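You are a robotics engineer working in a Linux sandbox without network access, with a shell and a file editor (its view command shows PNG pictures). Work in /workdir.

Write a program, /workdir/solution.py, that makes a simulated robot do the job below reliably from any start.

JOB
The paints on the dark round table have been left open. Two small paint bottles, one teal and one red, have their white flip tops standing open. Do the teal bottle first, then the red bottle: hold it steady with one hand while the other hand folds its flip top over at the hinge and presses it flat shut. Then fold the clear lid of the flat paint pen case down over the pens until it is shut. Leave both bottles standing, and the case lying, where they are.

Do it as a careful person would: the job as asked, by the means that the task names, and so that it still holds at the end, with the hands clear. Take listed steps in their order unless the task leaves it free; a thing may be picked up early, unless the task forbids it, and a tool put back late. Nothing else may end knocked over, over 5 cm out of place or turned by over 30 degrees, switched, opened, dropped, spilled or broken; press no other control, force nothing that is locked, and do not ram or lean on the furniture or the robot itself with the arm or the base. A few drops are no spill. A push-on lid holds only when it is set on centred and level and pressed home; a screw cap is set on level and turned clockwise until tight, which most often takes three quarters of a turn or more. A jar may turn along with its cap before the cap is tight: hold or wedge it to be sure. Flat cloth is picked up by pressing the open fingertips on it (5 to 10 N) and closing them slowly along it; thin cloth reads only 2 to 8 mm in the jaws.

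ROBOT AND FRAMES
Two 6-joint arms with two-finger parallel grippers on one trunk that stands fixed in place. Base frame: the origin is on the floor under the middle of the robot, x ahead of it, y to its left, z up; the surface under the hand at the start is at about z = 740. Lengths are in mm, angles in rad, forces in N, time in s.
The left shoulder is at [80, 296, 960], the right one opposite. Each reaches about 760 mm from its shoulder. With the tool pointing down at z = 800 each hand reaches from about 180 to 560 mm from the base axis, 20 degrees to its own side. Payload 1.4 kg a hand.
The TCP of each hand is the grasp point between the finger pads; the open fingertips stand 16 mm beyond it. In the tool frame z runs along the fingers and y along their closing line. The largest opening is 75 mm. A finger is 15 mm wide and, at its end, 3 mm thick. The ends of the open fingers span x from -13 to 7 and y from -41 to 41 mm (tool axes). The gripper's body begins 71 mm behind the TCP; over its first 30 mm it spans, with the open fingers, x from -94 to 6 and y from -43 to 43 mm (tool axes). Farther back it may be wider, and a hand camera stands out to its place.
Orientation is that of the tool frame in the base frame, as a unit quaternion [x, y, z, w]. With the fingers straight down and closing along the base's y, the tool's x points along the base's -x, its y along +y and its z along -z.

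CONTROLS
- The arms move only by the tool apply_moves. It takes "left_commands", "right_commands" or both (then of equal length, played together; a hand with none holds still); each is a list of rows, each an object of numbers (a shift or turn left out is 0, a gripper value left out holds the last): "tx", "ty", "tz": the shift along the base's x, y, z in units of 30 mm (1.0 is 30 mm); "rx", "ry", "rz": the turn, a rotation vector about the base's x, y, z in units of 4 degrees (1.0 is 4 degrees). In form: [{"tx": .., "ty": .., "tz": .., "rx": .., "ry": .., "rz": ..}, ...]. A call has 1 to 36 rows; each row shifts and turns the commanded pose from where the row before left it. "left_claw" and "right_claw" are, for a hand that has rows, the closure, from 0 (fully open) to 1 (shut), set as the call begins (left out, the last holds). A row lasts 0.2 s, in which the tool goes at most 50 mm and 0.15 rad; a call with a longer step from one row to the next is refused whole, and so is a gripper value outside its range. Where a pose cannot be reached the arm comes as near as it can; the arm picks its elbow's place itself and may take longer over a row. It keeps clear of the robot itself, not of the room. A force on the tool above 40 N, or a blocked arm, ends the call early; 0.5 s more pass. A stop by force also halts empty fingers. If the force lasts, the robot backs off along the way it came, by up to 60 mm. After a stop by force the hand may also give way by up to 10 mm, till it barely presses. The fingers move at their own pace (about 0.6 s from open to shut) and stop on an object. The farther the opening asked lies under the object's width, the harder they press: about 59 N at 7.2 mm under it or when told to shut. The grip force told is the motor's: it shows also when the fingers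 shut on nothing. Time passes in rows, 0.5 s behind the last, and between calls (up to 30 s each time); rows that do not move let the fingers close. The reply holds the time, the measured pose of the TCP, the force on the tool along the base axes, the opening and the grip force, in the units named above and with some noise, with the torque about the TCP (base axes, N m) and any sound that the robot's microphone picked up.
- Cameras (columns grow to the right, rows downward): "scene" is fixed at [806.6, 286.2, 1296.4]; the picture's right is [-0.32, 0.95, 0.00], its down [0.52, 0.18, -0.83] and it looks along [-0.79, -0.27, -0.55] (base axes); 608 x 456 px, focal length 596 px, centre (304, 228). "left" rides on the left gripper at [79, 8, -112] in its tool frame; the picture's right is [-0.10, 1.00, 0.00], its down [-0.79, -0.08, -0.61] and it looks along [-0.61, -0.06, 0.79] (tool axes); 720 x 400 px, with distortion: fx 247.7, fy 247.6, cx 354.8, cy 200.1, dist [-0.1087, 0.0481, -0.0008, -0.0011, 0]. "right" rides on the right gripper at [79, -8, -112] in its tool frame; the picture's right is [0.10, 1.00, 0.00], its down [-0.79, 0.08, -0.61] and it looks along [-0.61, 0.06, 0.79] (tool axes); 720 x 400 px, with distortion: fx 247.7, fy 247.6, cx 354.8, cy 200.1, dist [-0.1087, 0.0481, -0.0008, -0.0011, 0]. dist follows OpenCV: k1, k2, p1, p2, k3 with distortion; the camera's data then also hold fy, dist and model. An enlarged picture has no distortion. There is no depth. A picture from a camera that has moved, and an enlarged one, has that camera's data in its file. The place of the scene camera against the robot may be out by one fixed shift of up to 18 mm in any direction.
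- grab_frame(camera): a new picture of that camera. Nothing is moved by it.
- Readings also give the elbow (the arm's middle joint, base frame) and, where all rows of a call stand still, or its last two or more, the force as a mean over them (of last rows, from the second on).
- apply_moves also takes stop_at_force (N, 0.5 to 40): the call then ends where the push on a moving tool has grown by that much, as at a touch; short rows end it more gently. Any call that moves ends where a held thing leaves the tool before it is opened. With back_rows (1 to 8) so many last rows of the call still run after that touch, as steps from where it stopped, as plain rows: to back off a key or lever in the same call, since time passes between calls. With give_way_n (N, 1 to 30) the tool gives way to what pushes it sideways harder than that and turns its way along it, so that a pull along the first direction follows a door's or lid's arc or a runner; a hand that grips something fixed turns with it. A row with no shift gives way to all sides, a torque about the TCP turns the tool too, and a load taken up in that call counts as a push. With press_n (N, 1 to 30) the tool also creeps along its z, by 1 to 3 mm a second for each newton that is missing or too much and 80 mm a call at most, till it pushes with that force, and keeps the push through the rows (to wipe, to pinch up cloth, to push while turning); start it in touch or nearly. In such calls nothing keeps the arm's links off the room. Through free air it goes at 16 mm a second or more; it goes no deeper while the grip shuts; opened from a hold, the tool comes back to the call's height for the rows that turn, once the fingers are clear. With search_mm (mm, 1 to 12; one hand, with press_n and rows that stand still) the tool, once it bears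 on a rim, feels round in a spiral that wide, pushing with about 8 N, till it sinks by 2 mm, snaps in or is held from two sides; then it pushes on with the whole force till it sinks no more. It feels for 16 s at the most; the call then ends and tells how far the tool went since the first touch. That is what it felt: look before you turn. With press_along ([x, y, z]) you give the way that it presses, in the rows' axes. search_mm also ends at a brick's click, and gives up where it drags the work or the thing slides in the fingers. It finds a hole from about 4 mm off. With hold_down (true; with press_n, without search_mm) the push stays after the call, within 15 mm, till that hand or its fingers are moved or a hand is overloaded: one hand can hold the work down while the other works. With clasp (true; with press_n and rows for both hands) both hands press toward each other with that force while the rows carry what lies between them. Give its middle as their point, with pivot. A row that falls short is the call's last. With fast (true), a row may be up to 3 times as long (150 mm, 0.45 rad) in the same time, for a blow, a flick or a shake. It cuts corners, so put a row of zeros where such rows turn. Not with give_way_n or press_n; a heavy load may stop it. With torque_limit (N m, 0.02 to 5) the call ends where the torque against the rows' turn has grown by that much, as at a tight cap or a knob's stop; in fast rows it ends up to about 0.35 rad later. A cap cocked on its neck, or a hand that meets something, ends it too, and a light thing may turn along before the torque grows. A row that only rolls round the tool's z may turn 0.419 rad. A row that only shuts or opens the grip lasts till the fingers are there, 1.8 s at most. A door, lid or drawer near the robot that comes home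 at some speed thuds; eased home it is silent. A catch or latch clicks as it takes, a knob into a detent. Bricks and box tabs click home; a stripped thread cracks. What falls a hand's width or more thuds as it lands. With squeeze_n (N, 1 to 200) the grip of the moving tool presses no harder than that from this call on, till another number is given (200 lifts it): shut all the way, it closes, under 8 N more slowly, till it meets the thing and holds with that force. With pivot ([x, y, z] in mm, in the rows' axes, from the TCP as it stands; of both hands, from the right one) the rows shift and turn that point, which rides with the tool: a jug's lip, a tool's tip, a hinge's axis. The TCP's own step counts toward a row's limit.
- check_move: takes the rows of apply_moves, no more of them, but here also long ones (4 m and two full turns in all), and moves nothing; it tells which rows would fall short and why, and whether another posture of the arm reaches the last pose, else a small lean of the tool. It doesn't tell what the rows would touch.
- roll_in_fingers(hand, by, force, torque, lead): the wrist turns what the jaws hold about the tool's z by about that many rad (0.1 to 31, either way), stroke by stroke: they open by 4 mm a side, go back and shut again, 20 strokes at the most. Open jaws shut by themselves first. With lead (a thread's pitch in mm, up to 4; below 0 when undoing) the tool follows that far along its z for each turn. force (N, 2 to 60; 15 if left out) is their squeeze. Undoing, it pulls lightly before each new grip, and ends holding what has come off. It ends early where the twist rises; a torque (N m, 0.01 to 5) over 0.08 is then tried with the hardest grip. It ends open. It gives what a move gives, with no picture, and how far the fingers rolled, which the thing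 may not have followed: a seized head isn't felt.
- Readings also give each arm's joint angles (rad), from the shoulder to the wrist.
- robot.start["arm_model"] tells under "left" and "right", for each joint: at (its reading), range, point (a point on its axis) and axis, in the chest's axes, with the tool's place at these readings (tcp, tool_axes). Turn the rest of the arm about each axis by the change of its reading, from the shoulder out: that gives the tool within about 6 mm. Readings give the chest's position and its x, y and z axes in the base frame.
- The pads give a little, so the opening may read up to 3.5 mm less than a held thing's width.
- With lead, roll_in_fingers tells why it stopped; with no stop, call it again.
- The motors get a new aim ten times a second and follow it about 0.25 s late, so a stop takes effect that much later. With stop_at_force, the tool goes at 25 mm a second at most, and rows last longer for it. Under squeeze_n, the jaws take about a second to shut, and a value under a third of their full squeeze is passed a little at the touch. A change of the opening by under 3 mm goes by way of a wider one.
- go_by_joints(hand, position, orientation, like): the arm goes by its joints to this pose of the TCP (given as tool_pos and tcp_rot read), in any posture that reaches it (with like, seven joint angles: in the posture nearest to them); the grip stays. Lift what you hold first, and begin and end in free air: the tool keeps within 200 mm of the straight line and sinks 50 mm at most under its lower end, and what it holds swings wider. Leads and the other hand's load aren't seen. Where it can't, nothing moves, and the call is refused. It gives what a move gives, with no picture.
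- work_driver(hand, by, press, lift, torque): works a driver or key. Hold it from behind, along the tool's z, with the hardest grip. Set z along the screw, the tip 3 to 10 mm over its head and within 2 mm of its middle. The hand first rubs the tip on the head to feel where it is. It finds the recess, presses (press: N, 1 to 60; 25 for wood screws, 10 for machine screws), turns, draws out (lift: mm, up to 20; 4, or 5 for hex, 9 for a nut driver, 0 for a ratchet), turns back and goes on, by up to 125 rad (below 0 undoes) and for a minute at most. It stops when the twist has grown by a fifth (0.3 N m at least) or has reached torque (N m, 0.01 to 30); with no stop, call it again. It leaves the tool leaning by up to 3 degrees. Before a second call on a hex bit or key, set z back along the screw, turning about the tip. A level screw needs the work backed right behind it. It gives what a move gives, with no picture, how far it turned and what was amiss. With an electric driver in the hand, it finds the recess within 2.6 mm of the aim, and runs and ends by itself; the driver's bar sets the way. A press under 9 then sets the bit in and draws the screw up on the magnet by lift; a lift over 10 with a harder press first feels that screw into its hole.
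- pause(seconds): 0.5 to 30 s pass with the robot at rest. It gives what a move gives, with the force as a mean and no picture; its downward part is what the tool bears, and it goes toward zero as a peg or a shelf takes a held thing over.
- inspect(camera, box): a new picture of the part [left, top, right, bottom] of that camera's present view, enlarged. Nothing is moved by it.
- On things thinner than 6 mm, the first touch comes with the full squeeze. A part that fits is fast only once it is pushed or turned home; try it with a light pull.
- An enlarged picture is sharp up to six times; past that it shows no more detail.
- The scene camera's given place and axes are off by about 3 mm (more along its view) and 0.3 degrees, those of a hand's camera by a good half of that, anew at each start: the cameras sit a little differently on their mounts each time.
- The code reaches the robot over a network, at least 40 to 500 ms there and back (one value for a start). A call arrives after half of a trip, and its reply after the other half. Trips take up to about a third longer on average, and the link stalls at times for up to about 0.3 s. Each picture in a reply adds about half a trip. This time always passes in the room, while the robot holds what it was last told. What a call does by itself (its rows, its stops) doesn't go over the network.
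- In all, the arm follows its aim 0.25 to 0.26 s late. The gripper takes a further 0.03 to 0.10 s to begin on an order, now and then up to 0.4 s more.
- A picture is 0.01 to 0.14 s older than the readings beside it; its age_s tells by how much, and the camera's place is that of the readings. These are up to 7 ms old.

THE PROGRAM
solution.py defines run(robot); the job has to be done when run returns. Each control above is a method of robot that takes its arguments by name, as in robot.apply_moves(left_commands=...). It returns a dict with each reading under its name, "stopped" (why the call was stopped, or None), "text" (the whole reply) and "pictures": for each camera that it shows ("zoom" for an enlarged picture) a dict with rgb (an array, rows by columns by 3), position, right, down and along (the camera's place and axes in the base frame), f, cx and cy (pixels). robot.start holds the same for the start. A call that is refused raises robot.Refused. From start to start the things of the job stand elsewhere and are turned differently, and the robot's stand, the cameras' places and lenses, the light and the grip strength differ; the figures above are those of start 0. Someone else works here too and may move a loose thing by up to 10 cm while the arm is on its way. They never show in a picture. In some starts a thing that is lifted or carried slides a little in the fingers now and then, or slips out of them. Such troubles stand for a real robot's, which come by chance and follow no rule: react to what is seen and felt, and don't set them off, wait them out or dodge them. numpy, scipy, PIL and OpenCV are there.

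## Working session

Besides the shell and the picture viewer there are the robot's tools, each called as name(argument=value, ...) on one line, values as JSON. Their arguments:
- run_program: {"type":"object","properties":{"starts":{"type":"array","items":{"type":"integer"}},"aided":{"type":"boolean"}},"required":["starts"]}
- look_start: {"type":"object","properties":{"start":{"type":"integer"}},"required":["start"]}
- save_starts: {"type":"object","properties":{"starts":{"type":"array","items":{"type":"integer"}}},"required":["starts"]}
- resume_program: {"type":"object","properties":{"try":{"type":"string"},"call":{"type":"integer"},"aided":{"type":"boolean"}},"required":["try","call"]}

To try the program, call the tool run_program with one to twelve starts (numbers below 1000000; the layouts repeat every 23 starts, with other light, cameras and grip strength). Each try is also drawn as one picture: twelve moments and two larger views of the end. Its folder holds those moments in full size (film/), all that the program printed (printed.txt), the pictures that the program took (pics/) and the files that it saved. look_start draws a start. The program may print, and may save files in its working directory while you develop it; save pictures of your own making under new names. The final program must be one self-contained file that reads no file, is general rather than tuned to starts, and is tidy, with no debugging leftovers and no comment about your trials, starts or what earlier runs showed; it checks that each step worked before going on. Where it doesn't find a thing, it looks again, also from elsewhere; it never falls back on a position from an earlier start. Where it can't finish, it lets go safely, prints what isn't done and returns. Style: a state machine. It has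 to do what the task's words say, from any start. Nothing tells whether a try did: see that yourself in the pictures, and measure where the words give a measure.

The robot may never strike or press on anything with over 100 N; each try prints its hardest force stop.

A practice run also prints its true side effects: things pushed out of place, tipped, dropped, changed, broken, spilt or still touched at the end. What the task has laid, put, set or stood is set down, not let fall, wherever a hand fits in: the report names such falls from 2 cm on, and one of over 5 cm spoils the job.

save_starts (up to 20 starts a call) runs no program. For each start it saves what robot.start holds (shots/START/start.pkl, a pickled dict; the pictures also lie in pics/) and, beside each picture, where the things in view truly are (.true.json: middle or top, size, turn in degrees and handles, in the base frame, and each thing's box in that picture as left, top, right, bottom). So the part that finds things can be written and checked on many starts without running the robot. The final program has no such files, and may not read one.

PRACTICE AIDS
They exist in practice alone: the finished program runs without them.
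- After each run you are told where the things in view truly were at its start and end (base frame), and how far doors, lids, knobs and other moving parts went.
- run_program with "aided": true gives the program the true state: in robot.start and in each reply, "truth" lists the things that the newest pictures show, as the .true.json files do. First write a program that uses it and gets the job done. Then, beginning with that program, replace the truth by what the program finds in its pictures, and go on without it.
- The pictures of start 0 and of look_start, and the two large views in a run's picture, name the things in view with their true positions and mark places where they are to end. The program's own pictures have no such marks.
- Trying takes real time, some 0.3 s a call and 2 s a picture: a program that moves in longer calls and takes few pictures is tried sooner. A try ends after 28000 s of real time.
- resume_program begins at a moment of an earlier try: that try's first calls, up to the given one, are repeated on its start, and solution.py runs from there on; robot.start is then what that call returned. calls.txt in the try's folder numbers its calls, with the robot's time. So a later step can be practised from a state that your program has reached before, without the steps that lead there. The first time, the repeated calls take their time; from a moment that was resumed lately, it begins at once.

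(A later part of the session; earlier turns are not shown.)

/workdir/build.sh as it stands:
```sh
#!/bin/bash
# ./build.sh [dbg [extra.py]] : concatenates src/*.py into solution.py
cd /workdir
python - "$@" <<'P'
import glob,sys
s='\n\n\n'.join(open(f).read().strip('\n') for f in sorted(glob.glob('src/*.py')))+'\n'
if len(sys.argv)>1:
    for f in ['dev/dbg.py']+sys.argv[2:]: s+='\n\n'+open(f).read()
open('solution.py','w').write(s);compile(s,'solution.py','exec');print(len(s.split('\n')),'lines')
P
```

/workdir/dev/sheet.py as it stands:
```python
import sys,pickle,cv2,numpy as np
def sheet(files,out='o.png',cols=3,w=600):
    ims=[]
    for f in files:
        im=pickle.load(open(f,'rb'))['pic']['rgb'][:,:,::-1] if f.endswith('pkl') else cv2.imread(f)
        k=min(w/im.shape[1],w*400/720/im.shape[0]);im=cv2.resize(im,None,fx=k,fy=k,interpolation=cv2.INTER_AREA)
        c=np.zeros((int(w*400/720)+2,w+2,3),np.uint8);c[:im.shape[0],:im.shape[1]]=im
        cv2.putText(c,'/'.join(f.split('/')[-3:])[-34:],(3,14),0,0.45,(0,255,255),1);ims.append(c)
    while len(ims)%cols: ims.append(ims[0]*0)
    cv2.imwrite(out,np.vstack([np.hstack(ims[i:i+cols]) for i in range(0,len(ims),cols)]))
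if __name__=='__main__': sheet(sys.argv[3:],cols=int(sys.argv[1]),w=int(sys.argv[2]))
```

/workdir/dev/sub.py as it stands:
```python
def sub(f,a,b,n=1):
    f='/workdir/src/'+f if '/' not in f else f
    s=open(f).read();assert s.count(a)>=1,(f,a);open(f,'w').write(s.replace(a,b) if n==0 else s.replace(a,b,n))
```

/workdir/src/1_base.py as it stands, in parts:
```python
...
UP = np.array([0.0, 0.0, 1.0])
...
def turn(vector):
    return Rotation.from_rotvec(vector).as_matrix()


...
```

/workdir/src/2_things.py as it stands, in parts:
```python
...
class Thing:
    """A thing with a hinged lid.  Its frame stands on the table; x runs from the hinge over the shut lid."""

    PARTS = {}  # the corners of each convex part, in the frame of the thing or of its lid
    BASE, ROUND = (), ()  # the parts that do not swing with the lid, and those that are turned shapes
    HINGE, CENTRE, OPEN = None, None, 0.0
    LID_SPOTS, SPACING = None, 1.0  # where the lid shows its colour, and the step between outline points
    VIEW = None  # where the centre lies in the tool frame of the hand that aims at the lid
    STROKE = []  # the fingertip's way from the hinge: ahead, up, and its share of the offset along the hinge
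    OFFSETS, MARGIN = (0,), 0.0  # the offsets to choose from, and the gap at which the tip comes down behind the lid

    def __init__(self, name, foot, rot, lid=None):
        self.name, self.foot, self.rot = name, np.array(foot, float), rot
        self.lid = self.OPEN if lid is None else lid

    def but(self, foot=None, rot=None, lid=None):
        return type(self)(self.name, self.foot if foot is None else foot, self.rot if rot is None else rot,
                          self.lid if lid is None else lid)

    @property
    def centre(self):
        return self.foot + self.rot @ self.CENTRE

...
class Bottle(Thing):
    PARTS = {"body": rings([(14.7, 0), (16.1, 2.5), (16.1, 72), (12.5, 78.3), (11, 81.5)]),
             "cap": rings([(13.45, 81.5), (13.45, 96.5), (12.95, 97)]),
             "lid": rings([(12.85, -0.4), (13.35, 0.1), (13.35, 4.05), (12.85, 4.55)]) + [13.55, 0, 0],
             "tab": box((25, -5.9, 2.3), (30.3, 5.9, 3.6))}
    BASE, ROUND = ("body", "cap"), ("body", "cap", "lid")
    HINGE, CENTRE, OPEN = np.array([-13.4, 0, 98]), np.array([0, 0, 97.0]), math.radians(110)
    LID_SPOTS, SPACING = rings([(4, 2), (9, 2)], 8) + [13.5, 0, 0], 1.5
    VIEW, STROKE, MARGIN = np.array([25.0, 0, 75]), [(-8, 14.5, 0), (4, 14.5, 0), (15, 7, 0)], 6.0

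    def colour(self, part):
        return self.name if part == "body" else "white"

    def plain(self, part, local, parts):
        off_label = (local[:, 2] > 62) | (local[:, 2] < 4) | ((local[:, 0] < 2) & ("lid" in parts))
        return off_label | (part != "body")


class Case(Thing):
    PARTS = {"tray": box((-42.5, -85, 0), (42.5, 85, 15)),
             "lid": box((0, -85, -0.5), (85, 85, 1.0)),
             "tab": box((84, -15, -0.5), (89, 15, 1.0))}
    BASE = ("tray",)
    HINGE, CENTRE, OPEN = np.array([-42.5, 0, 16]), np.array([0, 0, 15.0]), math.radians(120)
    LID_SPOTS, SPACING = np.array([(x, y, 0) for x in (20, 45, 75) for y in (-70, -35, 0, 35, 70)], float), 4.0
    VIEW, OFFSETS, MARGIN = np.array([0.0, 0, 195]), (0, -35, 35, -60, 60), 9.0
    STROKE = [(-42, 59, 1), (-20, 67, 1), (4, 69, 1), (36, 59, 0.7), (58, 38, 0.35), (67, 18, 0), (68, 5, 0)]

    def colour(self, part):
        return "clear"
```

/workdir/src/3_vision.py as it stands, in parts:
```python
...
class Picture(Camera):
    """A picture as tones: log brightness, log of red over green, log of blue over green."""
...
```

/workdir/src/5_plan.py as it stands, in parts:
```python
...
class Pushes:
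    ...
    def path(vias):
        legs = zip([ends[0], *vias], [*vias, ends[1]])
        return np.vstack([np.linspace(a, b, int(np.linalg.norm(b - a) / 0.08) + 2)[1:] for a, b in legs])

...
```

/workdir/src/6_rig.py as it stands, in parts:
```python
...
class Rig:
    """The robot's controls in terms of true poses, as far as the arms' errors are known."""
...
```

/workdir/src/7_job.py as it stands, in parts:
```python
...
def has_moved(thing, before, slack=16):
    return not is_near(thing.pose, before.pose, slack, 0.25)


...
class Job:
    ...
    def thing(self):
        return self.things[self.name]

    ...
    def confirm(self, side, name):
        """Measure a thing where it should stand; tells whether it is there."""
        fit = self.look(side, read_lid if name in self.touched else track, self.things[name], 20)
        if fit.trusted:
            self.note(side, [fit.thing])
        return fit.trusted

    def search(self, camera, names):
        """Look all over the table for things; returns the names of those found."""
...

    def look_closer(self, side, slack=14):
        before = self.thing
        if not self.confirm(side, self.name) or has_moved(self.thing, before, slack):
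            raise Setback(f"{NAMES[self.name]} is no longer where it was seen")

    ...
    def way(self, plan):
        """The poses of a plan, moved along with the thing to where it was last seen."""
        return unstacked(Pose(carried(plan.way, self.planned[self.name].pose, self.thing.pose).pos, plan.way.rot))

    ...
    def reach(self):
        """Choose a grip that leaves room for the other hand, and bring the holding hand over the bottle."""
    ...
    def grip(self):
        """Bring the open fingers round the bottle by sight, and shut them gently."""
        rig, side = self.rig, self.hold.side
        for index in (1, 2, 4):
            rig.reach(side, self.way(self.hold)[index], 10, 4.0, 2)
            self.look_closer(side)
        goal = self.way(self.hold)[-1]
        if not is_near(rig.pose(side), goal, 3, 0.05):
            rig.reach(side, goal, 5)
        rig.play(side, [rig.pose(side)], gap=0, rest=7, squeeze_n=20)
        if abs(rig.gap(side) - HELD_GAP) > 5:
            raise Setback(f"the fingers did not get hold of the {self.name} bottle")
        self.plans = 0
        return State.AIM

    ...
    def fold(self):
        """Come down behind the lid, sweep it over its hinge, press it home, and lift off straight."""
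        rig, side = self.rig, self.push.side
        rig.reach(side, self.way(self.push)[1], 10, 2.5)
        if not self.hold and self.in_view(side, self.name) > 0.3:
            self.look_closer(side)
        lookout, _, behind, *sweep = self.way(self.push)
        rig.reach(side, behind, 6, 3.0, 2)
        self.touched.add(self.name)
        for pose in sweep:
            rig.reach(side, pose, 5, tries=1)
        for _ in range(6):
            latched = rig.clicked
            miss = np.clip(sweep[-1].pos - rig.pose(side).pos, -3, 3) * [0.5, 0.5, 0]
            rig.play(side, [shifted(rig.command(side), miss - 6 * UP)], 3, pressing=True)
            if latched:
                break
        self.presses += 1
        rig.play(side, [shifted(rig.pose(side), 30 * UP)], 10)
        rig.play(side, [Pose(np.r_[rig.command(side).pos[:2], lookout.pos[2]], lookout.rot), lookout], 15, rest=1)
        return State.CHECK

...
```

View /workdir/runs/018_start127/film.png

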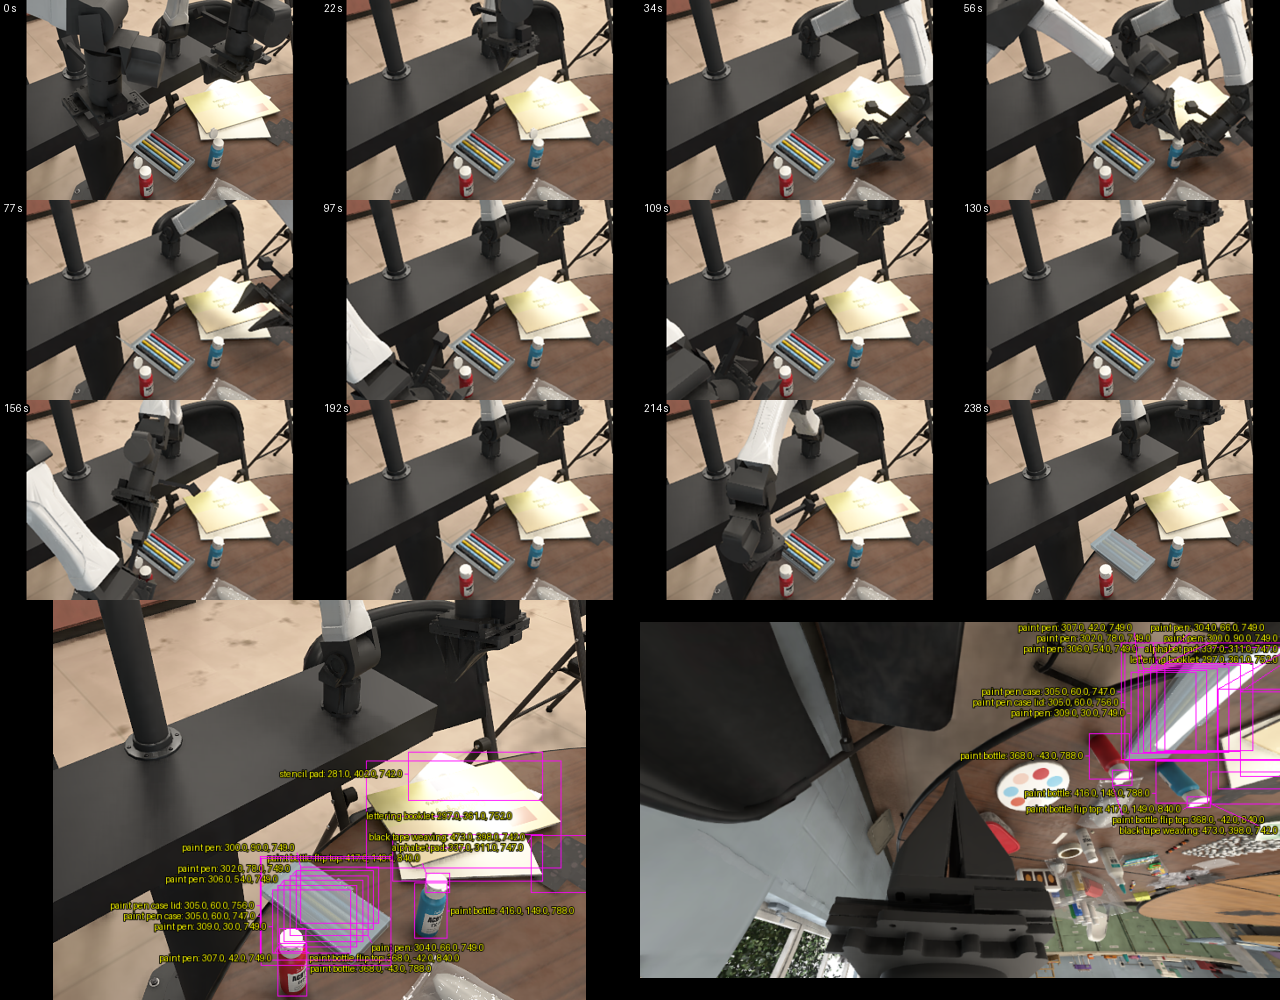

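View /workdir/runs/018_start135/film.png

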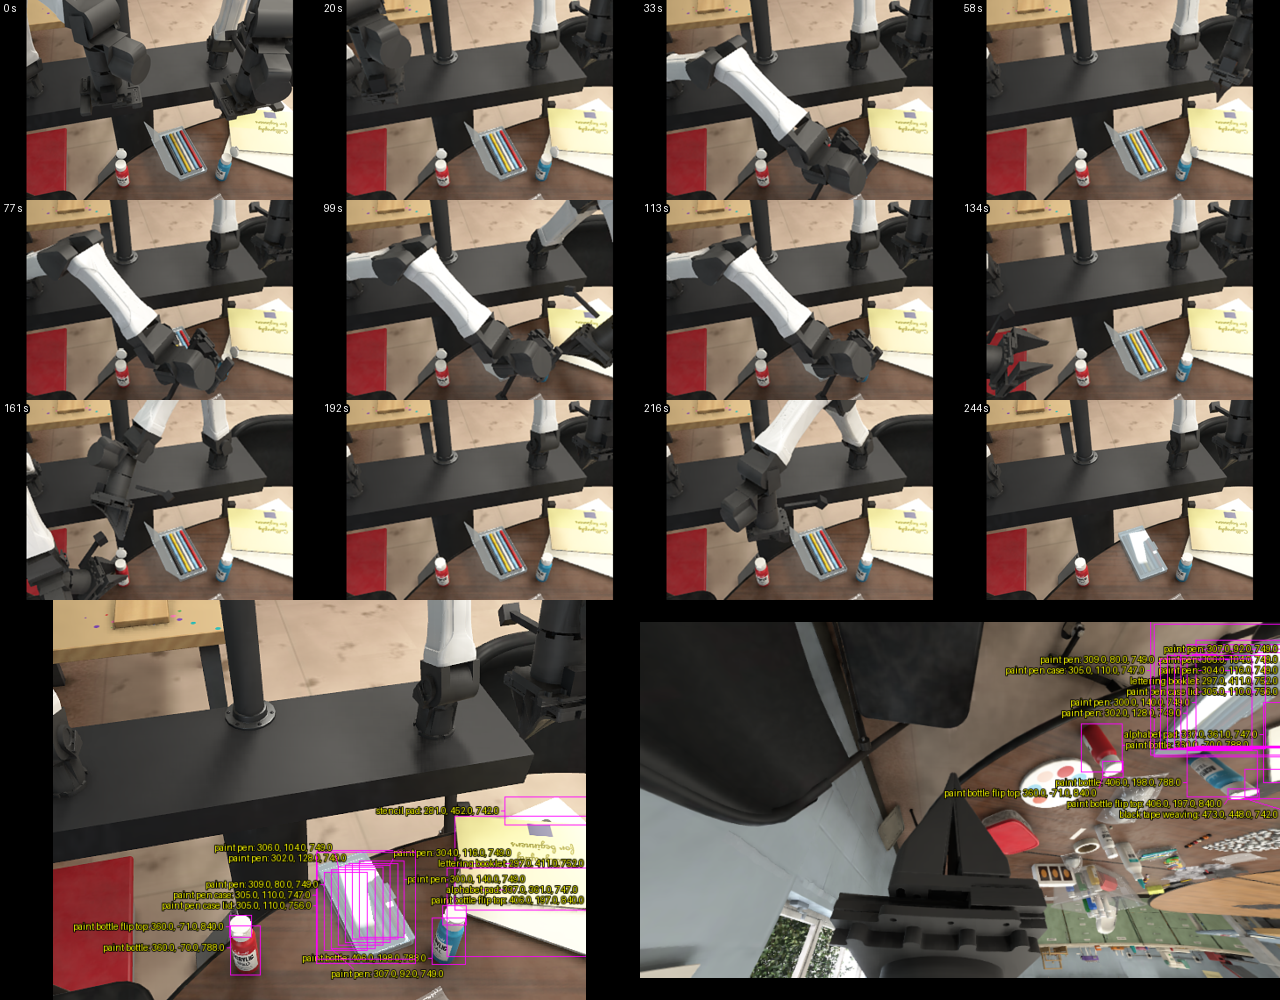

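```bash
cd /workdir; sed -n 44,62p runs/018_start127/calls.txt | tr '\n' ';'; echo; sed -n 13,32p runs/018_start135/calls.txt | tr '\n' ';'; echo; A=($(ls runs/018_start127/pics/*zoom.png)); B=($(ls runs/018_start135/pics/*zoom.png)); echo ${A[@]:14:5} ${B[@]:6:5}; python dev/sheet.py 3 520 ${A[@]:16:3} ${B[@]:7:3}; cat > solution.py <<'P'
def run(robot):
    s = robot.start
    print(s["text"][:1500])
    print("HEARD", repr(s.get("heard")), "STOPPED", s.get("stopped"))
    for t in s.get("truth") or []:
        if "bottle" in t["name"] or "case" in t["name"]:
            print(t["name"], t.get("centre"), t.get("now"))
P
```

```text
44 91.8 s inspect;45 92.5 s inspect;46 94.7 s apply_moves;47 95.1 s inspect;48 97.1 s apply_moves;49 97.4 s inspect;50 99.7 s apply_moves;51 100.0 s inspect;52 102.9 s apply_moves;53 104.9 s apply_moves;54 107.0 s apply_moves;55 109.0 s apply_moves;56 115.5 s apply_moves;57 118.7 s apply_moves;58 122.0 s apply_moves;59 122.3 s inspect;60 123.0 s inspect;61 123.7 s inspect;62 124.5 s grab_frame;
13 20.0 s apply_moves;14 27.4 s apply_moves;15 27.6 s inspect;16 30.7 s apply_moves;17 31.0 s inspect;18 33.4 s apply_moves;19 33.6 s inspect;20 35.7 s apply_moves;21 36.9 s apply_moves;22 37.1 s inspect;23 40.2 s apply_moves;24 42.0 s apply_moves;25 44.8 s apply_moves;26 52.0 s apply_moves;27 55.2 s apply_moves;28 58.3 s apply_moves;29 58.6 s inspect;30 59.2 s inspect;31 59.8 s inspect;32 60.4 s grab_frame;
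runs/018_start127/pics/057_zoom.png runs/018_start127/pics/058_zoom.png runs/018_start127/pics/060_zoom.png runs/018_start127/pics/063_zoom.png runs/018_start127/pics/065_zoom.png runs/018_start135/pics/019_zoom.png runs/018_start135/pics/021_zoom.png runs/018_start135/pics/024_zoom.png runs/018_start135/pics/027_zoom.png runs/018_start135/pics/037_zoom.png
```

View /workdir/o.png

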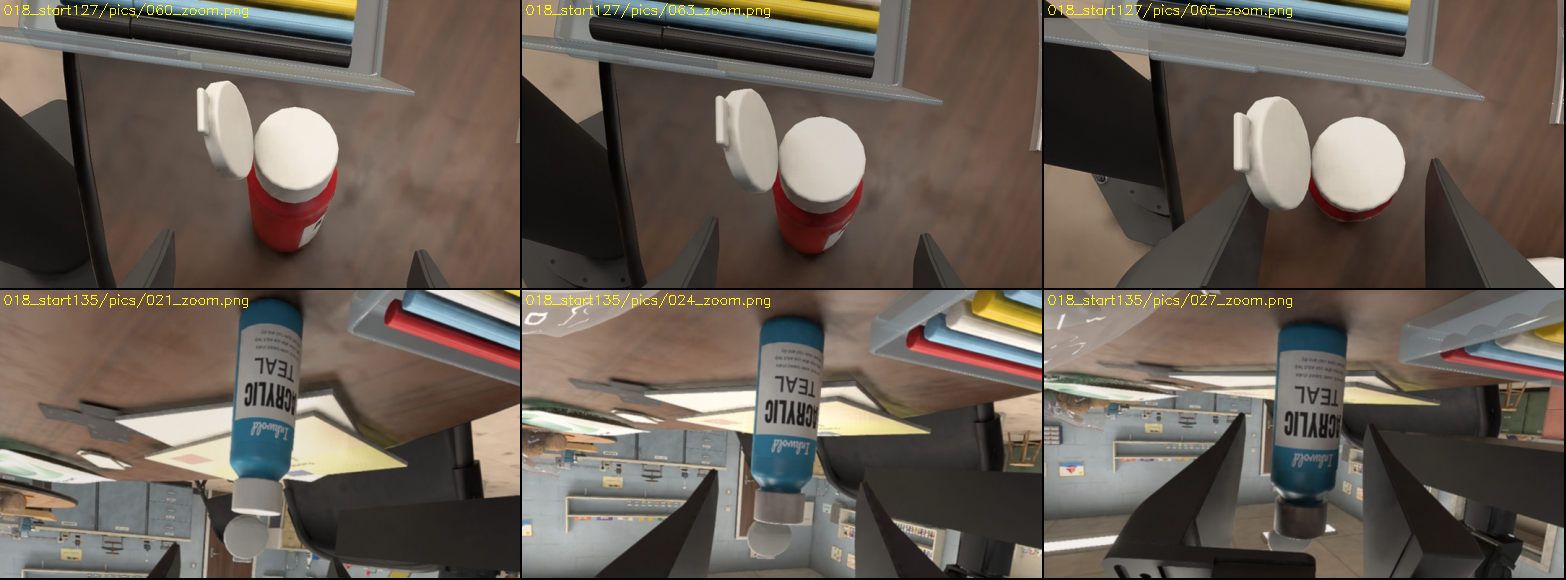

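resume_program(try="018_start127", call=52, aided=true)

```text
start 127: the program ran to its end; ended at 101 s after 0 calls; force stops 0; side effects: paint is still touched; picture: runs/019_start127/film.png
truly, at the start (base frame, mm): paint bottle middle [418.0, 149.0, 788.0], turned 87.0 degrees; paint bottle flip top middle [398.0, 150.0, 850.0], turned to 110.0 degrees (shut 0.0, open 150.0); paint bottle middle [368.0, -43.0, 788.0], turned 106.0 degrees; paint bottle flip top middle [349.0, -49.0, 850.0], turned to 110.0 degrees (shut 0.0, open 150.0); paint pen case lid middle [314.0, -4.0, 793.0], turned to 120.0 degrees (shut 0.0, open 170.0); alphabet pad middle [337.0, 311.0, 747.0], turned -127.0 degrees; paint pen middle [300.0, 89.0, 749.0], turned -172.0 degrees; paint pen middle [309.0, 30.0, 749.0], turned -172.0 degrees; paint pen middle [302.0, 77.0, 749.0], turned -172.0 degrees; paint pen middle [307.0, 42.0, 749.0], turned -172.0 degrees; lettering booklet middle [297.0, 361.0, 752.0], turned -109.0 degrees; paint pen middle [304.0, 66.0, 749.0], turned -172.0 degrees; paint pen middle [306.0, 54.0, 749.0], turned -172.0 degrees; paint pen case middle [305.0, 60.0, 747.0], turned -172.0 degrees; stencil pad middle [281.0, 402.0, 742.0], turned -167.0 degrees; black tape weaving middle [473.0, 398.0, 742.0], turned -85.0 degrees
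truly, at the end (base frame, mm): paint bottle middle [417.0, 149.0, 788.0], turned 87.0 degrees; paint bottle flip top middle [418.0, 149.0, 840.0], turned to -0.0 degrees (shut 0.0, open 150.0); paint bottle middle [367.0, -43.0, 789.0], turned 106.0 degrees; paint bottle flip top middle [348.0, -49.0, 850.0], turned to 110.0 degrees (shut 0.0, open 150.0); paint pen case lid middle [314.0, -4.0, 793.0], turned to 120.0 degrees (shut 0.0, open 170.0); paint pen middle [309.0, 30.0, 749.0], turned -172.0 degrees; paint pen middle [307.0, 42.0, 749.0], turned -172.0 degrees; paint pen middle [306.0, 54.0, 749.0], turned -172.0 degrees; paint pen case middle [305.0, 60.0, 747.0], turned -172.0 degrees; paint pen middle [304.0, 66.0, 749.0], turned -172.0 degrees; paint pen middle [302.0, 77.0, 749.0], turned -172.0 degrees; paint pen middle [300.0, 89.0, 749.0], turned -172.0 degrees; paint palette middle [505.0, -129.0, 746.0], turned 180.0 degrees; wiggle eye bag middle [551.0, 94.0, 763.0], turned -169.0 degrees; lettering booklet middle [297.0, 361.0, 752.0], turned -109.0 degrees; alphabet pad middle [337.0, 311.0, 747.0], turned -127.0 degrees
truly, parts that move: paint bottle flip top turns from 0 (shut) to 150 (open) degrees: 110 at the start, 110 to 110 on the way, 110 at the end; paint bottle flip top turns from 0 (shut) to 150 (open) degrees: 110 at the start, 110 to 110 on the way, 110 at the end; paint pen case lid turns from 0 (shut) to 170 (open) degrees: 120 at the start, 120 to 120 on the way, 120 at the end; paint bottle flip top turns from 0 (shut) to 150 (open) degrees: 110 at the start, -0 to 110 on the way, -0 at the end; paint bottle flip top turns from 0 (shut) to 150 (open) degrees: -0 at the start, -0 to -0 on the way, -0 at the end; paint bottle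 flip top turns from 0 (shut) to 150 (open) degrees: 110 at the start, 110 to 110 on the way, 110 at the end
time: 100.7
left_tool_pos: [250.7, 327.2, 995.7]
left_tcp_rot: [-0.023, 0.995, -0.012, 0.092]
left_wrist_force: [1.0, -0.7, 1.8]
left_mean force: [1.94, -0.41, 1.14]
left_torque: [-0.07, 0.01, 0.03]
left_finger_gap: 0.3
left_gripper_force: 28.2
left_joint angles: [-0.159, -0.298, 0.0, 1.998, 1.262, 1.524, -0.106]
left_elbow: [2.9, 290.5, 1213.2]
right_tool_pos: [358.3, -32.9, 809.4]
right_tcp_rot: [0.571, 0.74, 0.265, -0.236]
right_wrist_force: [-0.9, -0.9, 0.9]
right_mean force: [-1.45, -0.51, 0.24]
right_torque: [0.05, 0.04, 0.02]
right_finger_gap: 31.8
right_gripper_force: 6.0
right_joint angles: [0.377, 0.6, 0.0, 2.135, 0.145, 0.885, 1.785]
right_elbow: [215.8, -235.7, 1178.2]
right joints allow a turn about the tool's z of: [0.175, -4.014]
chest position: [0.2, 0.1, 960.0]
chest axes: [[1.0, 0.0, 0.0], [0.0, 1.0, 0.0], [0.0, 0.0, 1.0]]
HEARD None STOPPED None
paint bottle [417.0, 149.0, 788.0] None
paint bottle flip top [418.0, 149.0, 840.0] -0.0
paint bottle [368.0, -43.0, 789.0] None
paint bottle flip top [348.0, -49.0, 850.0] 110.0
paint pen case lid [314.0, -4.0, 793.0] 120.0
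paint pen case [305.0, 60.0, 747.0] None
```

resume_program(try="015_start119", call=86, aided=true)

```text
start 119: the program ran to its end; ended at 169 s after 0 calls; force stops 0; side effects: case/lid is still touched; picture: runs/020_start119/film.png
truly, at the start (base frame, mm): paint bottle middle [430.0, 50.0, 788.0], turned 180.0 degrees; paint bottle flip top middle [430.0, 30.0, 850.0], turned to 110.0 degrees (shut 0.0, open 150.0); paint bottle middle [321.0, -119.0, 788.0], turned 29.0 degrees; paint bottle flip top middle [311.0, -101.0, 850.0], turned to 110.0 degrees (shut 0.0, open 150.0); paint pen case lid middle [314.0, -54.0, 793.0], turned to 120.0 degrees (shut 0.0, open 170.0); stencil pad middle [281.0, 352.0, 742.0], turned -167.0 degrees; lettering booklet middle [297.0, 311.0, 752.0], turned -109.0 degrees; paint pen middle [309.0, -20.0, 749.0], turned -172.0 degrees; paint pen middle [307.0, -8.0, 749.0], turned -172.0 degrees; alphabet pad middle [337.0, 261.0, 747.0], turned -127.0 degrees; paint pen middle [306.0, 4.0, 749.0], turned -172.0 degrees; paint pen middle [304.0, 16.0, 749.0], turned -172.0 degrees; wooden tag middle [465.0, 526.0, 746.0], turned -159.0 degrees; paint pen case middle [305.0, 10.0, 747.0], turned -172.0 degrees; wooden tag middle [465.0, 526.0, 742.0], turned -139.0 degrees; paint pen middle [302.0, 27.0, 749.0], turned -172.0 degrees
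truly, at the end (base frame, mm): paint bottle middle [426.0, 50.0, 788.0], turned -179.0 degrees; paint bottle flip top middle [426.0, 51.0, 840.0], turned to -0.0 degrees (shut 0.0, open 150.0); paint bottle middle [318.0, -119.0, 788.0], turned 27.0 degrees; paint bottle flip top middle [318.0, -119.0, 840.0], turned to -0.0 degrees (shut 0.0, open 150.0); paint pen case lid middle [305.0, 11.0, 756.0], turned to -0.0 degrees (shut 0.0, open 170.0); paint pen middle [302.0, 28.0, 749.0], turned -171.0 degrees; paint pen middle [304.0, 17.0, 749.0], turned -171.0 degrees; paint pen middle [300.0, 40.0, 749.0], turned -171.0 degrees; paint pen middle [306.0, 5.0, 749.0], turned -171.0 degrees; paint pen case middle [305.0, 11.0, 747.0], turned -171.0 degrees; paint pen middle [308.0, -7.0, 749.0], turned -171.0 degrees; paint pen middle [309.0, -19.0, 749.0], turned -171.0 degrees; alphabet pad middle [337.0, 261.0, 747.0], turned -127.0 degrees; wiggle eye bag middle [551.0, 44.0, 763.0], turned -169.0 degrees; lettering booklet middle [297.0, 311.0, 752.0], turned -109.0 degrees; stencil pad middle [281.0, 352.0, 742.0], turned -167.0 degrees
truly, parts that move: paint bottle flip top turns from 0 (shut) to 150 (open) degrees: 110 at the start, 110 to 110 on the way, 110 at the end; paint bottle flip top turns from 0 (shut) to 150 (open) degrees: 110 at the start, 110 to 110 on the way, 110 at the end; paint pen case lid turns from 0 (shut) to 170 (open) degrees: 120 at the start, -0 to 120 on the way, -0 at the end; paint bottle flip top turns from 0 (shut) to 150 (open) degrees: -0 at the start, -0 to -0 on the way, -0 at the end; paint bottle flip top turns from 0 (shut) to 150 (open) degrees: 110 at the start, -0 to 110 on the way, -0 at the end; paint bottle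 flip top turns from 0 (shut) to 150 (open) degrees: -0 at the start, -0 to -0 on the way, -0 at the end; paint bottle flip top turns from 0 (shut) to 150 (open) degrees: 110 at the start, -0 to 110 on the way, -0 at the end
time: 168.4
left_tool_pos: [253.9, 329.7, 1001.3]
left_tcp_rot: [-0.042, 0.992, -0.011, 0.121]
left_wrist_force: [1.1, -0.1, -0.1]
left_torque: [-0.01, -0.03, 0.07]
left_finger_gap: 0.0
left_gripper_force: 30.0
left_joint angles: [-0.178, -0.337, 0.0, 2.005, 1.237, 1.517, -0.087]
left_elbow: [-7.1, 284.5, 1208.5]
right_tool_pos: [299.3, 32.5, 778.9]
right_tcp_rot: [0.358, 0.927, 0.05, -0.105]
right_wrist_force: [-4.0, -5.4, 3.6]
right_torque: [-0.04, 0.0, 0.03]
right_finger_gap: 0.0
right_gripper_force: 0.0
right_joint angles: [0.749, 0.756, 0.0, 1.679, 0.707, 1.339, 1.485]
right_elbow: [208.7, -162.2, 1151.7]
right joints allow a turn about the tool's z of: [0.524, -3.665]
chest position: [0.1, -0.0, 960.2]
chest axes: [[1.0, 0.0, 0.0], [0.0, 1.0, 0.0], [0.0, 0.0, 1.0]]
heard: click
HEARD 'click' STOPPED None
paint bottle [426.0, 50.0, 788.0] None
paint bottle flip top [426.0, 51.0, 840.0] -0.0
paint bottle [318.0, -119.0, 788.0] None
paint bottle flip top [318.0, -119.0, 840.0] -0.0
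paint pen case lid [305.0, 11.0, 756.0] -0.0
paint pen case [305.0, 11.0, 747.0] None
```

```bash
cd /workdir; ./build.sh; python - <<'P' 2>/dev/null
import glob,re
g=[]
for f in sorted(glob.glob('runs/*/dbg.txt')):
    L=[l for l in open(f) if not l.strip().startswith('heard')]
    for i,l in enumerate(L):
        if l.startswith('AIM') and "case" not in l:
            m=re.search(r'^\s+([lr]) t\S+ .* gap ([\d.]+)',L[i-1])
            if m: g.append(float(m.group(2)))
print(len(g),sorted(g))
P
cat runs/018_start135/pics/027_zoom.json | head -c 700; echo; cat > dev/r135.py <<'P'
import sys,json,cv2,numpy as np,math
sys.path.insert(0,'/workdir')
from solution import *
def pic(n):
    d=json.load(open(f'/workdir/runs/018_start135/pics/{n}_zoom.json'));d=d.get('camera',d) if isinstance(d.get('camera'),dict) else d
    d['rgb']=cv2.imread(f'/workdir/runs/018_start135/pics/{n}_zoom.png')[...,::-1];return Picture(d)
t=Bottle('teal',[404,197,740],turn(math.radians(-79)*UP))
for k,n in enumerate(('019','021','024','027')):
    p=pic(n);f=(measure if k==0 else track)(p,t)
    print(n,f.trusted,round(f.quality,2),round(f.evidence),f.thing.centre.round(1),round(math.degrees(math.atan2(f.thing.rot[1,0],f.thing.rot[0,0]))),round(math.degrees(f.thing.lid)))
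    if f.trusted:t=f.thing
P
python dev/r135.py
```

```text
1265 lines
69 [31.0, 31.1, 31.4, 31.4, 31.5, 31.5, 31.6, 31.6, 31.7, 31.7, 31.7, 31.8, 31.9, 31.9, 31.9, 31.9, 31.9, 31.9, 32.0, 32.1, 32.1, 32.1, 32.1, 32.2, 32.2, 32.2, 32.2, 32.3, 32.3, 32.3, 32.3, 32.3, 32.3, 32.3, 32.4, 32.4, 32.4, 32.5, 32.5, 32.6, 32.6, 32.6, 32.6, 32.6, 32.7, 32.7, 32.8, 32.8, 32.9, 33.4, 33.5, 33.6, 33.7, 33.8, 33.8, 33.8, 33.9, 34.0, 34.0, 34.0, 34.1, 34.1, 34.1, 34.2, 34.3, 34.3, 34.4, 34.5, 36.3]
{"position": [468.6, 86.9, 787.8], "right": [-0.8829, -0.4537, -0.1207], "down": [-0.0609, -0.1442, 0.9877], "along": [-0.4655, 0.8794, 0.0997], "f": 395.4, "cx": 367.9, "cy": 226.2, "age_s": 0.027}
019 True 0.74 45 [406.7 209.5 835. ] -78 109
021 True 0.76 57 [406.  208.8 837.3] -78 111
024 True 0.73 44 [403.8 210.6 838.1] -77 113
027 False 0.39 4 [401.5 215.5 840.7] -75 114
```

```bash
cd /workdir; rm -rf old/src_018; cp -r src old/src_018; python - <<'P'
import sys; sys.path.insert(0,'dev')
from sub import sub
sub('2_things.py','''    OFFSETS, MARGIN = (0,), 0.0  # the offsets to choose from, and the gap at which the tip comes down behind the lid
''','''    OFFSETS, MARGIN = (0,), 0.0  # the offsets to choose from, and the gap at which the tip comes down behind the lid
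    PRESS_STEPS = 0  # in how many steps the push on the folded lid may grow until it clicks
''')
sub('2_things.py','''[(-8, 14.5, 0), (4, 14.5, 0), (15, 7, 0)], 6.0
''','''[(-8, 14.5, 0), (4, 14.5, 0), (15, 7, 0)], 6.0
    PRESS_STEPS = 6
''')
sub('2_things.py','''(67, 18, 0), (68, 5, 0)]
''','''(67, 18, 0), (68, 5, 0)]
    PRESS_STEPS = 3
''')
sub('7_job.py','for _ in range(6):','for _ in range(self.thing.PRESS_STEPS):')
sub('7_job.py','''    def look_closer(self, side, slack=14):
        before = self.thing
        if not self.confirm(side, self.name) or has_moved(self.thing, before, slack):
''','''    def look_closer(self, side, slack=14, must_show=True):
        before, seen = self.thing, self.confirm(side, self.name)
        if (must_show and not seen) or has_moved(self.thing, before, slack):
''')
sub('7_job.py','''        """Bring the open fingers round the bottle by sight, and shut them gently."""
''','''        """Bring the open fingers round the bottle by sight, and shut them gently.

        Between the fingers the bottle may look too dark to be measured; the opening then tells whether it is there.
        """
''')
sub('7_job.py','''            rig.reach(side, self.way(self.hold)[index], 10, 4.0, 2)
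            self.look_closer(side)
''','''            rig.reach(side, self.way(self.hold)[index], 10, 4.0, 2)
            self.look_closer(side, must_show=index < 4)
''')
sub('7_job.py','gap=0, rest=7, squeeze_n=20','gap=0, rest=13, squeeze_n=20')
P
diff -r old/src_018 src; cat > dev/deaf.py <<'P'
# ---- my program ignores every click (never in the final file)
Rig.listen=lambda self,reply: reply
P
./build.sh dbg dev/deaf.py
```

```text
diff -r old/src_018/2_things.py src/2_things.py
12a13
>     PRESS_STEPS = 0  # in how many steps the push on the folded lid may grow until it clicks
79a81
>     PRESS_STEPS = 6
97a100
>     PRESS_STEPS = 3
diff -r old/src_018/7_job.py src/7_job.py
140,142c140,142
<     def look_closer(self, side, slack=14):
<         before = self.thing
<         if not self.confirm(side, self.name) or has_moved(self.thing, before, slack):
---
>     def look_closer(self, side, slack=14, must_show=True):
>         before, seen = self.thing, self.confirm(side, self.name)
>         if (must_show and not seen) or has_moved(self.thing, before, slack):
193c193,196
<         """Bring the open fingers round the bottle by sight, and shut them gently."""
---
>         """Bring the open fingers round the bottle by sight, and shut them gently.
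> 
>         Between the fingers the bottle may look too dark to be measured; the opening then tells whether it is there.
>         """
197c200
<             self.look_closer(side)
---
>             self.look_closer(side, must_show=index < 4)
201c204
<         rig.play(side, [rig.pose(side)], gap=0, rest=7, squeeze_n=20)
---
>         rig.play(side, [rig.pose(side)], gap=0, rest=13, squeeze_n=20)
235c238
<         for _ in range(6):
---
>         for _ in range(self.thing.PRESS_STEPS):
1335 lines
```

run_program(starts=[119,127,135])

```text
start 119: the program ran to its end; ended at 496 s after 258 calls; force stops 0; side effects: none; picture: runs/021_start119/film.png
truly, at the start (base frame, mm): paint bottle middle [430.0, 50.0, 788.0], turned 180.0 degrees; paint bottle flip top middle [430.0, 30.0, 850.0], turned to 110.0 degrees (shut 0.0, open 150.0); paint bottle middle [321.0, -119.0, 788.0], turned 29.0 degrees; paint bottle flip top middle [311.0, -101.0, 850.0], turned to 110.0 degrees (shut 0.0, open 150.0); paint pen case lid middle [314.0, -54.0, 793.0], turned to 120.0 degrees (shut 0.0, open 170.0); stencil pad middle [281.0, 352.0, 742.0], turned -167.0 degrees; lettering booklet middle [297.0, 311.0, 752.0], turned -109.0 degrees; paint pen middle [309.0, -20.0, 749.0], turned -172.0 degrees; paint pen middle [307.0, -8.0, 749.0], turned -172.0 degrees; alphabet pad middle [337.0, 261.0, 747.0], turned -127.0 degrees; paint pen middle [306.0, 4.0, 749.0], turned -172.0 degrees; paint pen middle [304.0, 16.0, 749.0], turned -172.0 degrees; wooden tag middle [465.0, 526.0, 746.0], turned -159.0 degrees; paint pen case middle [305.0, 10.0, 747.0], turned -172.0 degrees; wooden tag middle [465.0, 526.0, 742.0], turned -139.0 degrees;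 paint pen middle [302.0, 27.0, 749.0], turned -172.0 degrees
truly, at the end (base frame, mm): paint bottle middle [421.0, 51.0, 788.0], turned -174.0 degrees; paint bottle flip top middle [421.0, 51.0, 840.0], turned to -0.0 degrees (shut 0.0, open 150.0); paint bottle middle [316.0, -116.0, 788.0], turned 24.0 degrees; paint bottle flip top middle [317.0, -117.0, 840.0], turned to -0.0 degrees (shut 0.0, open 150.0); paint pen case lid middle [306.0, 15.0, 756.0], turned to -0.0 degrees (shut 0.0, open 170.0); lettering booklet middle [297.0, 311.0, 752.0], turned -109.0 degrees; alphabet pad middle [337.0, 261.0, 747.0], turned -127.0 degrees; black tape weaving middle [473.0, 348.0, 742.0], turned -85.0 degrees; paint pen middle [301.0, 44.0, 749.0], turned -171.0 degrees; wooden tag middle [465.0, 526.0, 746.0], turned -159.0 degrees; wooden tag middle [465.0, 526.0, 742.0], turned -139.0 degrees; paint palette middle [505.0, -179.0, 746.0], turned 180.0 degrees; paint pen middle [303.0, 32.0, 749.0], turned -171.0 degrees; paint pen middle [305.0, 20.0, 749.0], turned -171.0 degrees; paint pen middle [310.0, -15.0, 749.0], turned -171.0 degrees; paint pen case middle [306.0, 14.0, 747.0], turned -171.0 degrees
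truly, parts that move: paint bottle flip top turns from 0 (shut) to 150 (open) degrees: 110 at the start, 110 to 110 on the way, 110 at the end; paint bottle flip top turns from 0 (shut) to 150 (open) degrees: 110 at the start, 110 to 110 on the way, 110 at the end; paint pen case lid turns from 0 (shut) to 170 (open) degrees: 120 at the start, -0 to 120 on the way, -0 at the end; paint bottle flip top turns from 0 (shut) to 150 (open) degrees: -0 at the start, -0 to -0 on the way, -0 at the end; paint bottle flip top turns from 0 (shut) to 150 (open) degrees: 110 at the start, -0 to 110 on the way, -0 at the end; paint bottle flip top turns from 0 (shut) to 150 (open) degrees: 110 at the start, -0 to 110 on the way, -0 at the end; paint bottle flip top turns from 0 (shut) to 150 (open) degrees: -0 at the start, -0 to -0 on the way, -0 at the end; paint bottle flip top turns from 0 (shut) to 150 (open) degrees: -0 at the start, -0 to -0 on the way, -0 at the end
t88.5 TROUBLE the teal bottle's flip top did not stay shut
t252.5 TROUBLE the red bottle's flip top did not stay shut
t427.0 TROUBLE the pen case's lid did not stay shut
Both flip tops and the pen case are shut.

start 127: the program ran to its end; ended at 742 s after 333 calls; force stops 0; side effects: none; picture: runs/021_start127/film.png
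truly, at the start (base frame, mm): paint bottle middle [418.0, 149.0, 788.0], turned 87.0 degrees; paint bottle flip top middle [398.0, 150.0, 850.0], turned to 110.0 degrees (shut 0.0, open 150.0); paint bottle middle [368.0, -43.0, 788.0], turned 106.0 degrees; paint bottle flip top middle [349.0, -49.0, 850.0], turned to 110.0 degrees (shut 0.0, open 150.0); paint pen case lid middle [314.0, -4.0, 793.0], turned to 120.0 degrees (shut 0.0, open 170.0); alphabet pad middle [337.0, 311.0, 747.0], turned -127.0 degrees; paint pen middle [300.0, 89.0, 749.0], turned -172.0 degrees; paint pen middle [309.0, 30.0, 749.0], turned -172.0 degrees; paint pen middle [302.0, 77.0, 749.0], turned -172.0 degrees; paint pen middle [307.0, 42.0, 749.0], turned -172.0 degrees; lettering booklet middle [297.0, 361.0, 752.0], turned -109.0 degrees; paint pen middle [304.0, 66.0, 749.0], turned -172.0 degrees; paint pen middle [306.0, 54.0, 749.0], turned -172.0 degrees; paint pen case middle [305.0, 60.0, 747.0], turned -172.0 degrees; stencil pad middle [281.0, 402.0, 742.0], turned -167.0 degrees; black tape weaving middle [473.0, 398.0, 742.0], turned -85.0 degrees
truly, at the end (base frame, mm): paint bottle middle [417.0, 148.0, 788.0], turned 86.0 degrees; paint bottle flip top middle [417.0, 148.0, 840.0], turned to -0.0 degrees (shut 0.0, open 150.0); paint bottle middle [361.0, -42.0, 788.0], turned 102.0 degrees; paint bottle flip top middle [362.0, -42.0, 840.0], turned to -0.0 degrees (shut 0.0, open 150.0); paint pen case lid middle [306.0, 61.0, 756.0], turned to -0.0 degrees (shut 0.0, open 170.0); lettering booklet middle [297.0, 361.0, 752.0], turned -109.0 degrees; alphabet pad middle [337.0, 311.0, 747.0], turned -127.0 degrees; stencil pad middle [281.0, 402.0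, 742.0], turned -167.0 degrees; black tape weaving middle [473.0, 398.0, 742.0], turned -85.0 degrees; paint pen middle [301.0, 90.0, 749.0], turned -172.0 degrees; paint pen middle [303.0, 78.0, 749.0], turned -172.0 degrees; paint pen middle [305.0, 66.0, 749.0], turned -172.0 degrees; paint pen case middle [306.0, 60.0, 747.0], turned -172.0 degrees; paint pen middle [307.0, 54.0, 749.0], turned -172.0 degrees; paint pen middle [308.0, 42.0, 749.0], turned -172.0 degrees; paint pen middle [310.0, 30.0, 749.0], turned -172.0 degrees
truly, parts that move: paint bottle flip top turns from 0 (shut) to 150 (open) degrees: 110 at the start, 110 to 110 on the way, 110 at the end; paint bottle flip top turns from 0 (shut) to 150 (open) degrees: 110 at the start, 110 to 110 on the way, 110 at the end; paint pen case lid turns from 0 (shut) to 170 (open) degrees: 120 at the start, -0 to 120 on the way, -0 at the end; paint bottle flip top turns from 0 (shut) to 150 (open) degrees: 110 at the start, -0 to 110 on the way, -0 at the end; paint bottle flip top turns from 0 (shut) to 150 (open) degrees: -0 at the start, -0 to -0 on the way, -0 at the end; paint bottle flip top turns from 0 (shut) to 150 (open) degrees: 110 at the start, 110 to 110 on the way, 110 at the end; paint bottle flip top turns from 0 (shut) to 150 (open) degrees: 110 at the start, 110 to 110 on the way, 110 at the end; paint bottle flip top turns from 0 (shut) to 150 (open) degrees: 110 at the start, 110 to 110 on the way, 110 at the end
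t94.0 TROUBLE the teal bottle's flip top did not stay shut
t233.0 TROUBLE the red bottle's flip top is no longer where it was seen
t296.7 TROUBLE the red bottle's flip top is no longer where it was seen
t415.3 TROUBLE the red bottle's flip top did not stay shut
t490.7 TROUBLE the red bottle's flip top is no longer where it was seen
t674.2 TROUBLE the pen case's lid did not stay shut
Both flip tops and the pen case are shut.

start 135: the program ran to its end; ended at 584 s after 280 calls; force stops 0; side effects: none; picture: runs/021_start135/film.png
truly, at the start (base frame, mm): paint bottle middle [404.0, 197.0, 788.0], turned 11.0 degrees; paint bottle flip top middle [400.0, 217.0, 850.0], turned to 110.0 degrees (shut 0.0, open 150.0); paint bottle middle [362.0, -70.0, 788.0], turned 73.0 degrees; paint bottle flip top middle [343.0, -64.0, 850.0], turned to 110.0 degrees (shut 0.0, open 150.0); paint pen case lid middle [314.0, 46.0, 793.0], turned to 120.0 degrees (shut 0.0, open 170.0); paint pen middle [300.0, 139.0, 749.0], turned -172.0 degrees; paint pen middle [302.0, 128.0, 749.0], turned -172.0 degrees; paint pen middle [304.0, 116.0, 749.0], turned -172.0 degrees; paint pen middle [306.0, 104.0, 749.0], turned -172.0 degrees; paint pen case middle [305.0, 110.0, 747.0], turned -172.0 degrees; paint pen middle [307.0, 92.0, 749.0], turned -172.0 degrees; paint pen middle [309.0, 80.0, 749.0], turned -172.0 degrees; alphabet pad middle [337.0, 361.0, 747.0], turned -127.0 degrees; lettering booklet middle [297.0, 411.0, 752.0], turned -108.0 degrees; wiggle eye bag middle [551.0, 144.0, 763.0], turned -168.0 degrees; paint palette middle [505.0, -79.0, 746.0], turned 180.0 degrees
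truly, at the end (base frame, mm): paint bottle middle [407.0, 201.0, 788.0], turned 4.0 degrees; paint bottle flip top middle [407.0, 200.0, 840.0], turned to -0.0 degrees (shut 0.0, open 150.0); paint bottle middle [358.0, -69.0, 788.0], turned 70.0 degrees; paint bottle flip top middle [358.0, -69.0, 840.0], turned to -0.0 degrees (shut 0.0, open 150.0); paint pen case lid middle [305.0, 111.0, 756.0], turned to -0.0 degrees (shut 0.0, open 170.0); lettering booklet middle [297.0, 411.0, 752.0], turned -108.0 degrees; alphabet pad middle [337.0, 361.0, 747.0], turned -127.0 degrees; stencil pad middle [281.0, 452.0, 742.0], turned -167.0 degrees; paint pen middle [301.0, 140.0, 749.0], turned -172.0 degrees; paint pen middle [303.0, 128.0, 749.0], turned -172.0 degrees; paint pen middle [304.0, 116.0, 749.0], turned -172.0 degrees; paint pen case middle [305.0, 110.0, 747.0], turned -172.0 degrees; paint pen middle [306.0, 105.0, 749.0], turned -172.0 degrees; paint pen middle [308.0, 93.0, 749.0], turned -172.0 degrees; paint pen middle [310.0, 81.0, 749.0], turned -172.0 degrees; black tape weaving middle [473.0, 448.0, 742.0], turned -85.0 degrees
truly, parts that move: paint bottle flip top turns from 0 (shut) to 150 (open) degrees: 110 at the start, 110 to 110 on the way, 110 at the end; paint bottle flip top turns from 0 (shut) to 150 (open) degrees: 110 at the start, 110 to 110 on the way, 110 at the end; paint pen case lid turns from 0 (shut) to 170 (open) degrees: 120 at the start, -0 to 120 on the way, -0 at the end; paint bottle flip top turns from 0 (shut) to 150 (open) degrees: -0 at the start, -0 to -0 on the way, -0 at the end; paint bottle flip top turns from 0 (shut) to 150 (open) degrees: 110 at the start, 0.1 to 110 on the way, 0.1 at the end; paint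 bottle flip top turns from 0 (shut) to 150 (open) degrees: -0 at the start, -0 to -0 on the way, -0 at the end; paint bottle flip top turns from 0 (shut) to 150 (open) degrees: -0 at the start, -0 to -0 on the way, -0 at the end; paint bottle flip top turns from 0 (shut) to 150 (open) degrees: -0 at the start, -0 to -0 on the way, -0 at the end
t88.4 TROUBLE the teal bottle's flip top did not stay shut
t264.5 TROUBLE the red bottle's flip top did not stay shut
t417.6 TROUBLE the pen case's lid is no longer where it was seen
t513.1 TROUBLE the pen case's lid did not stay shut
Both flip tops and the pen case are shut.
```

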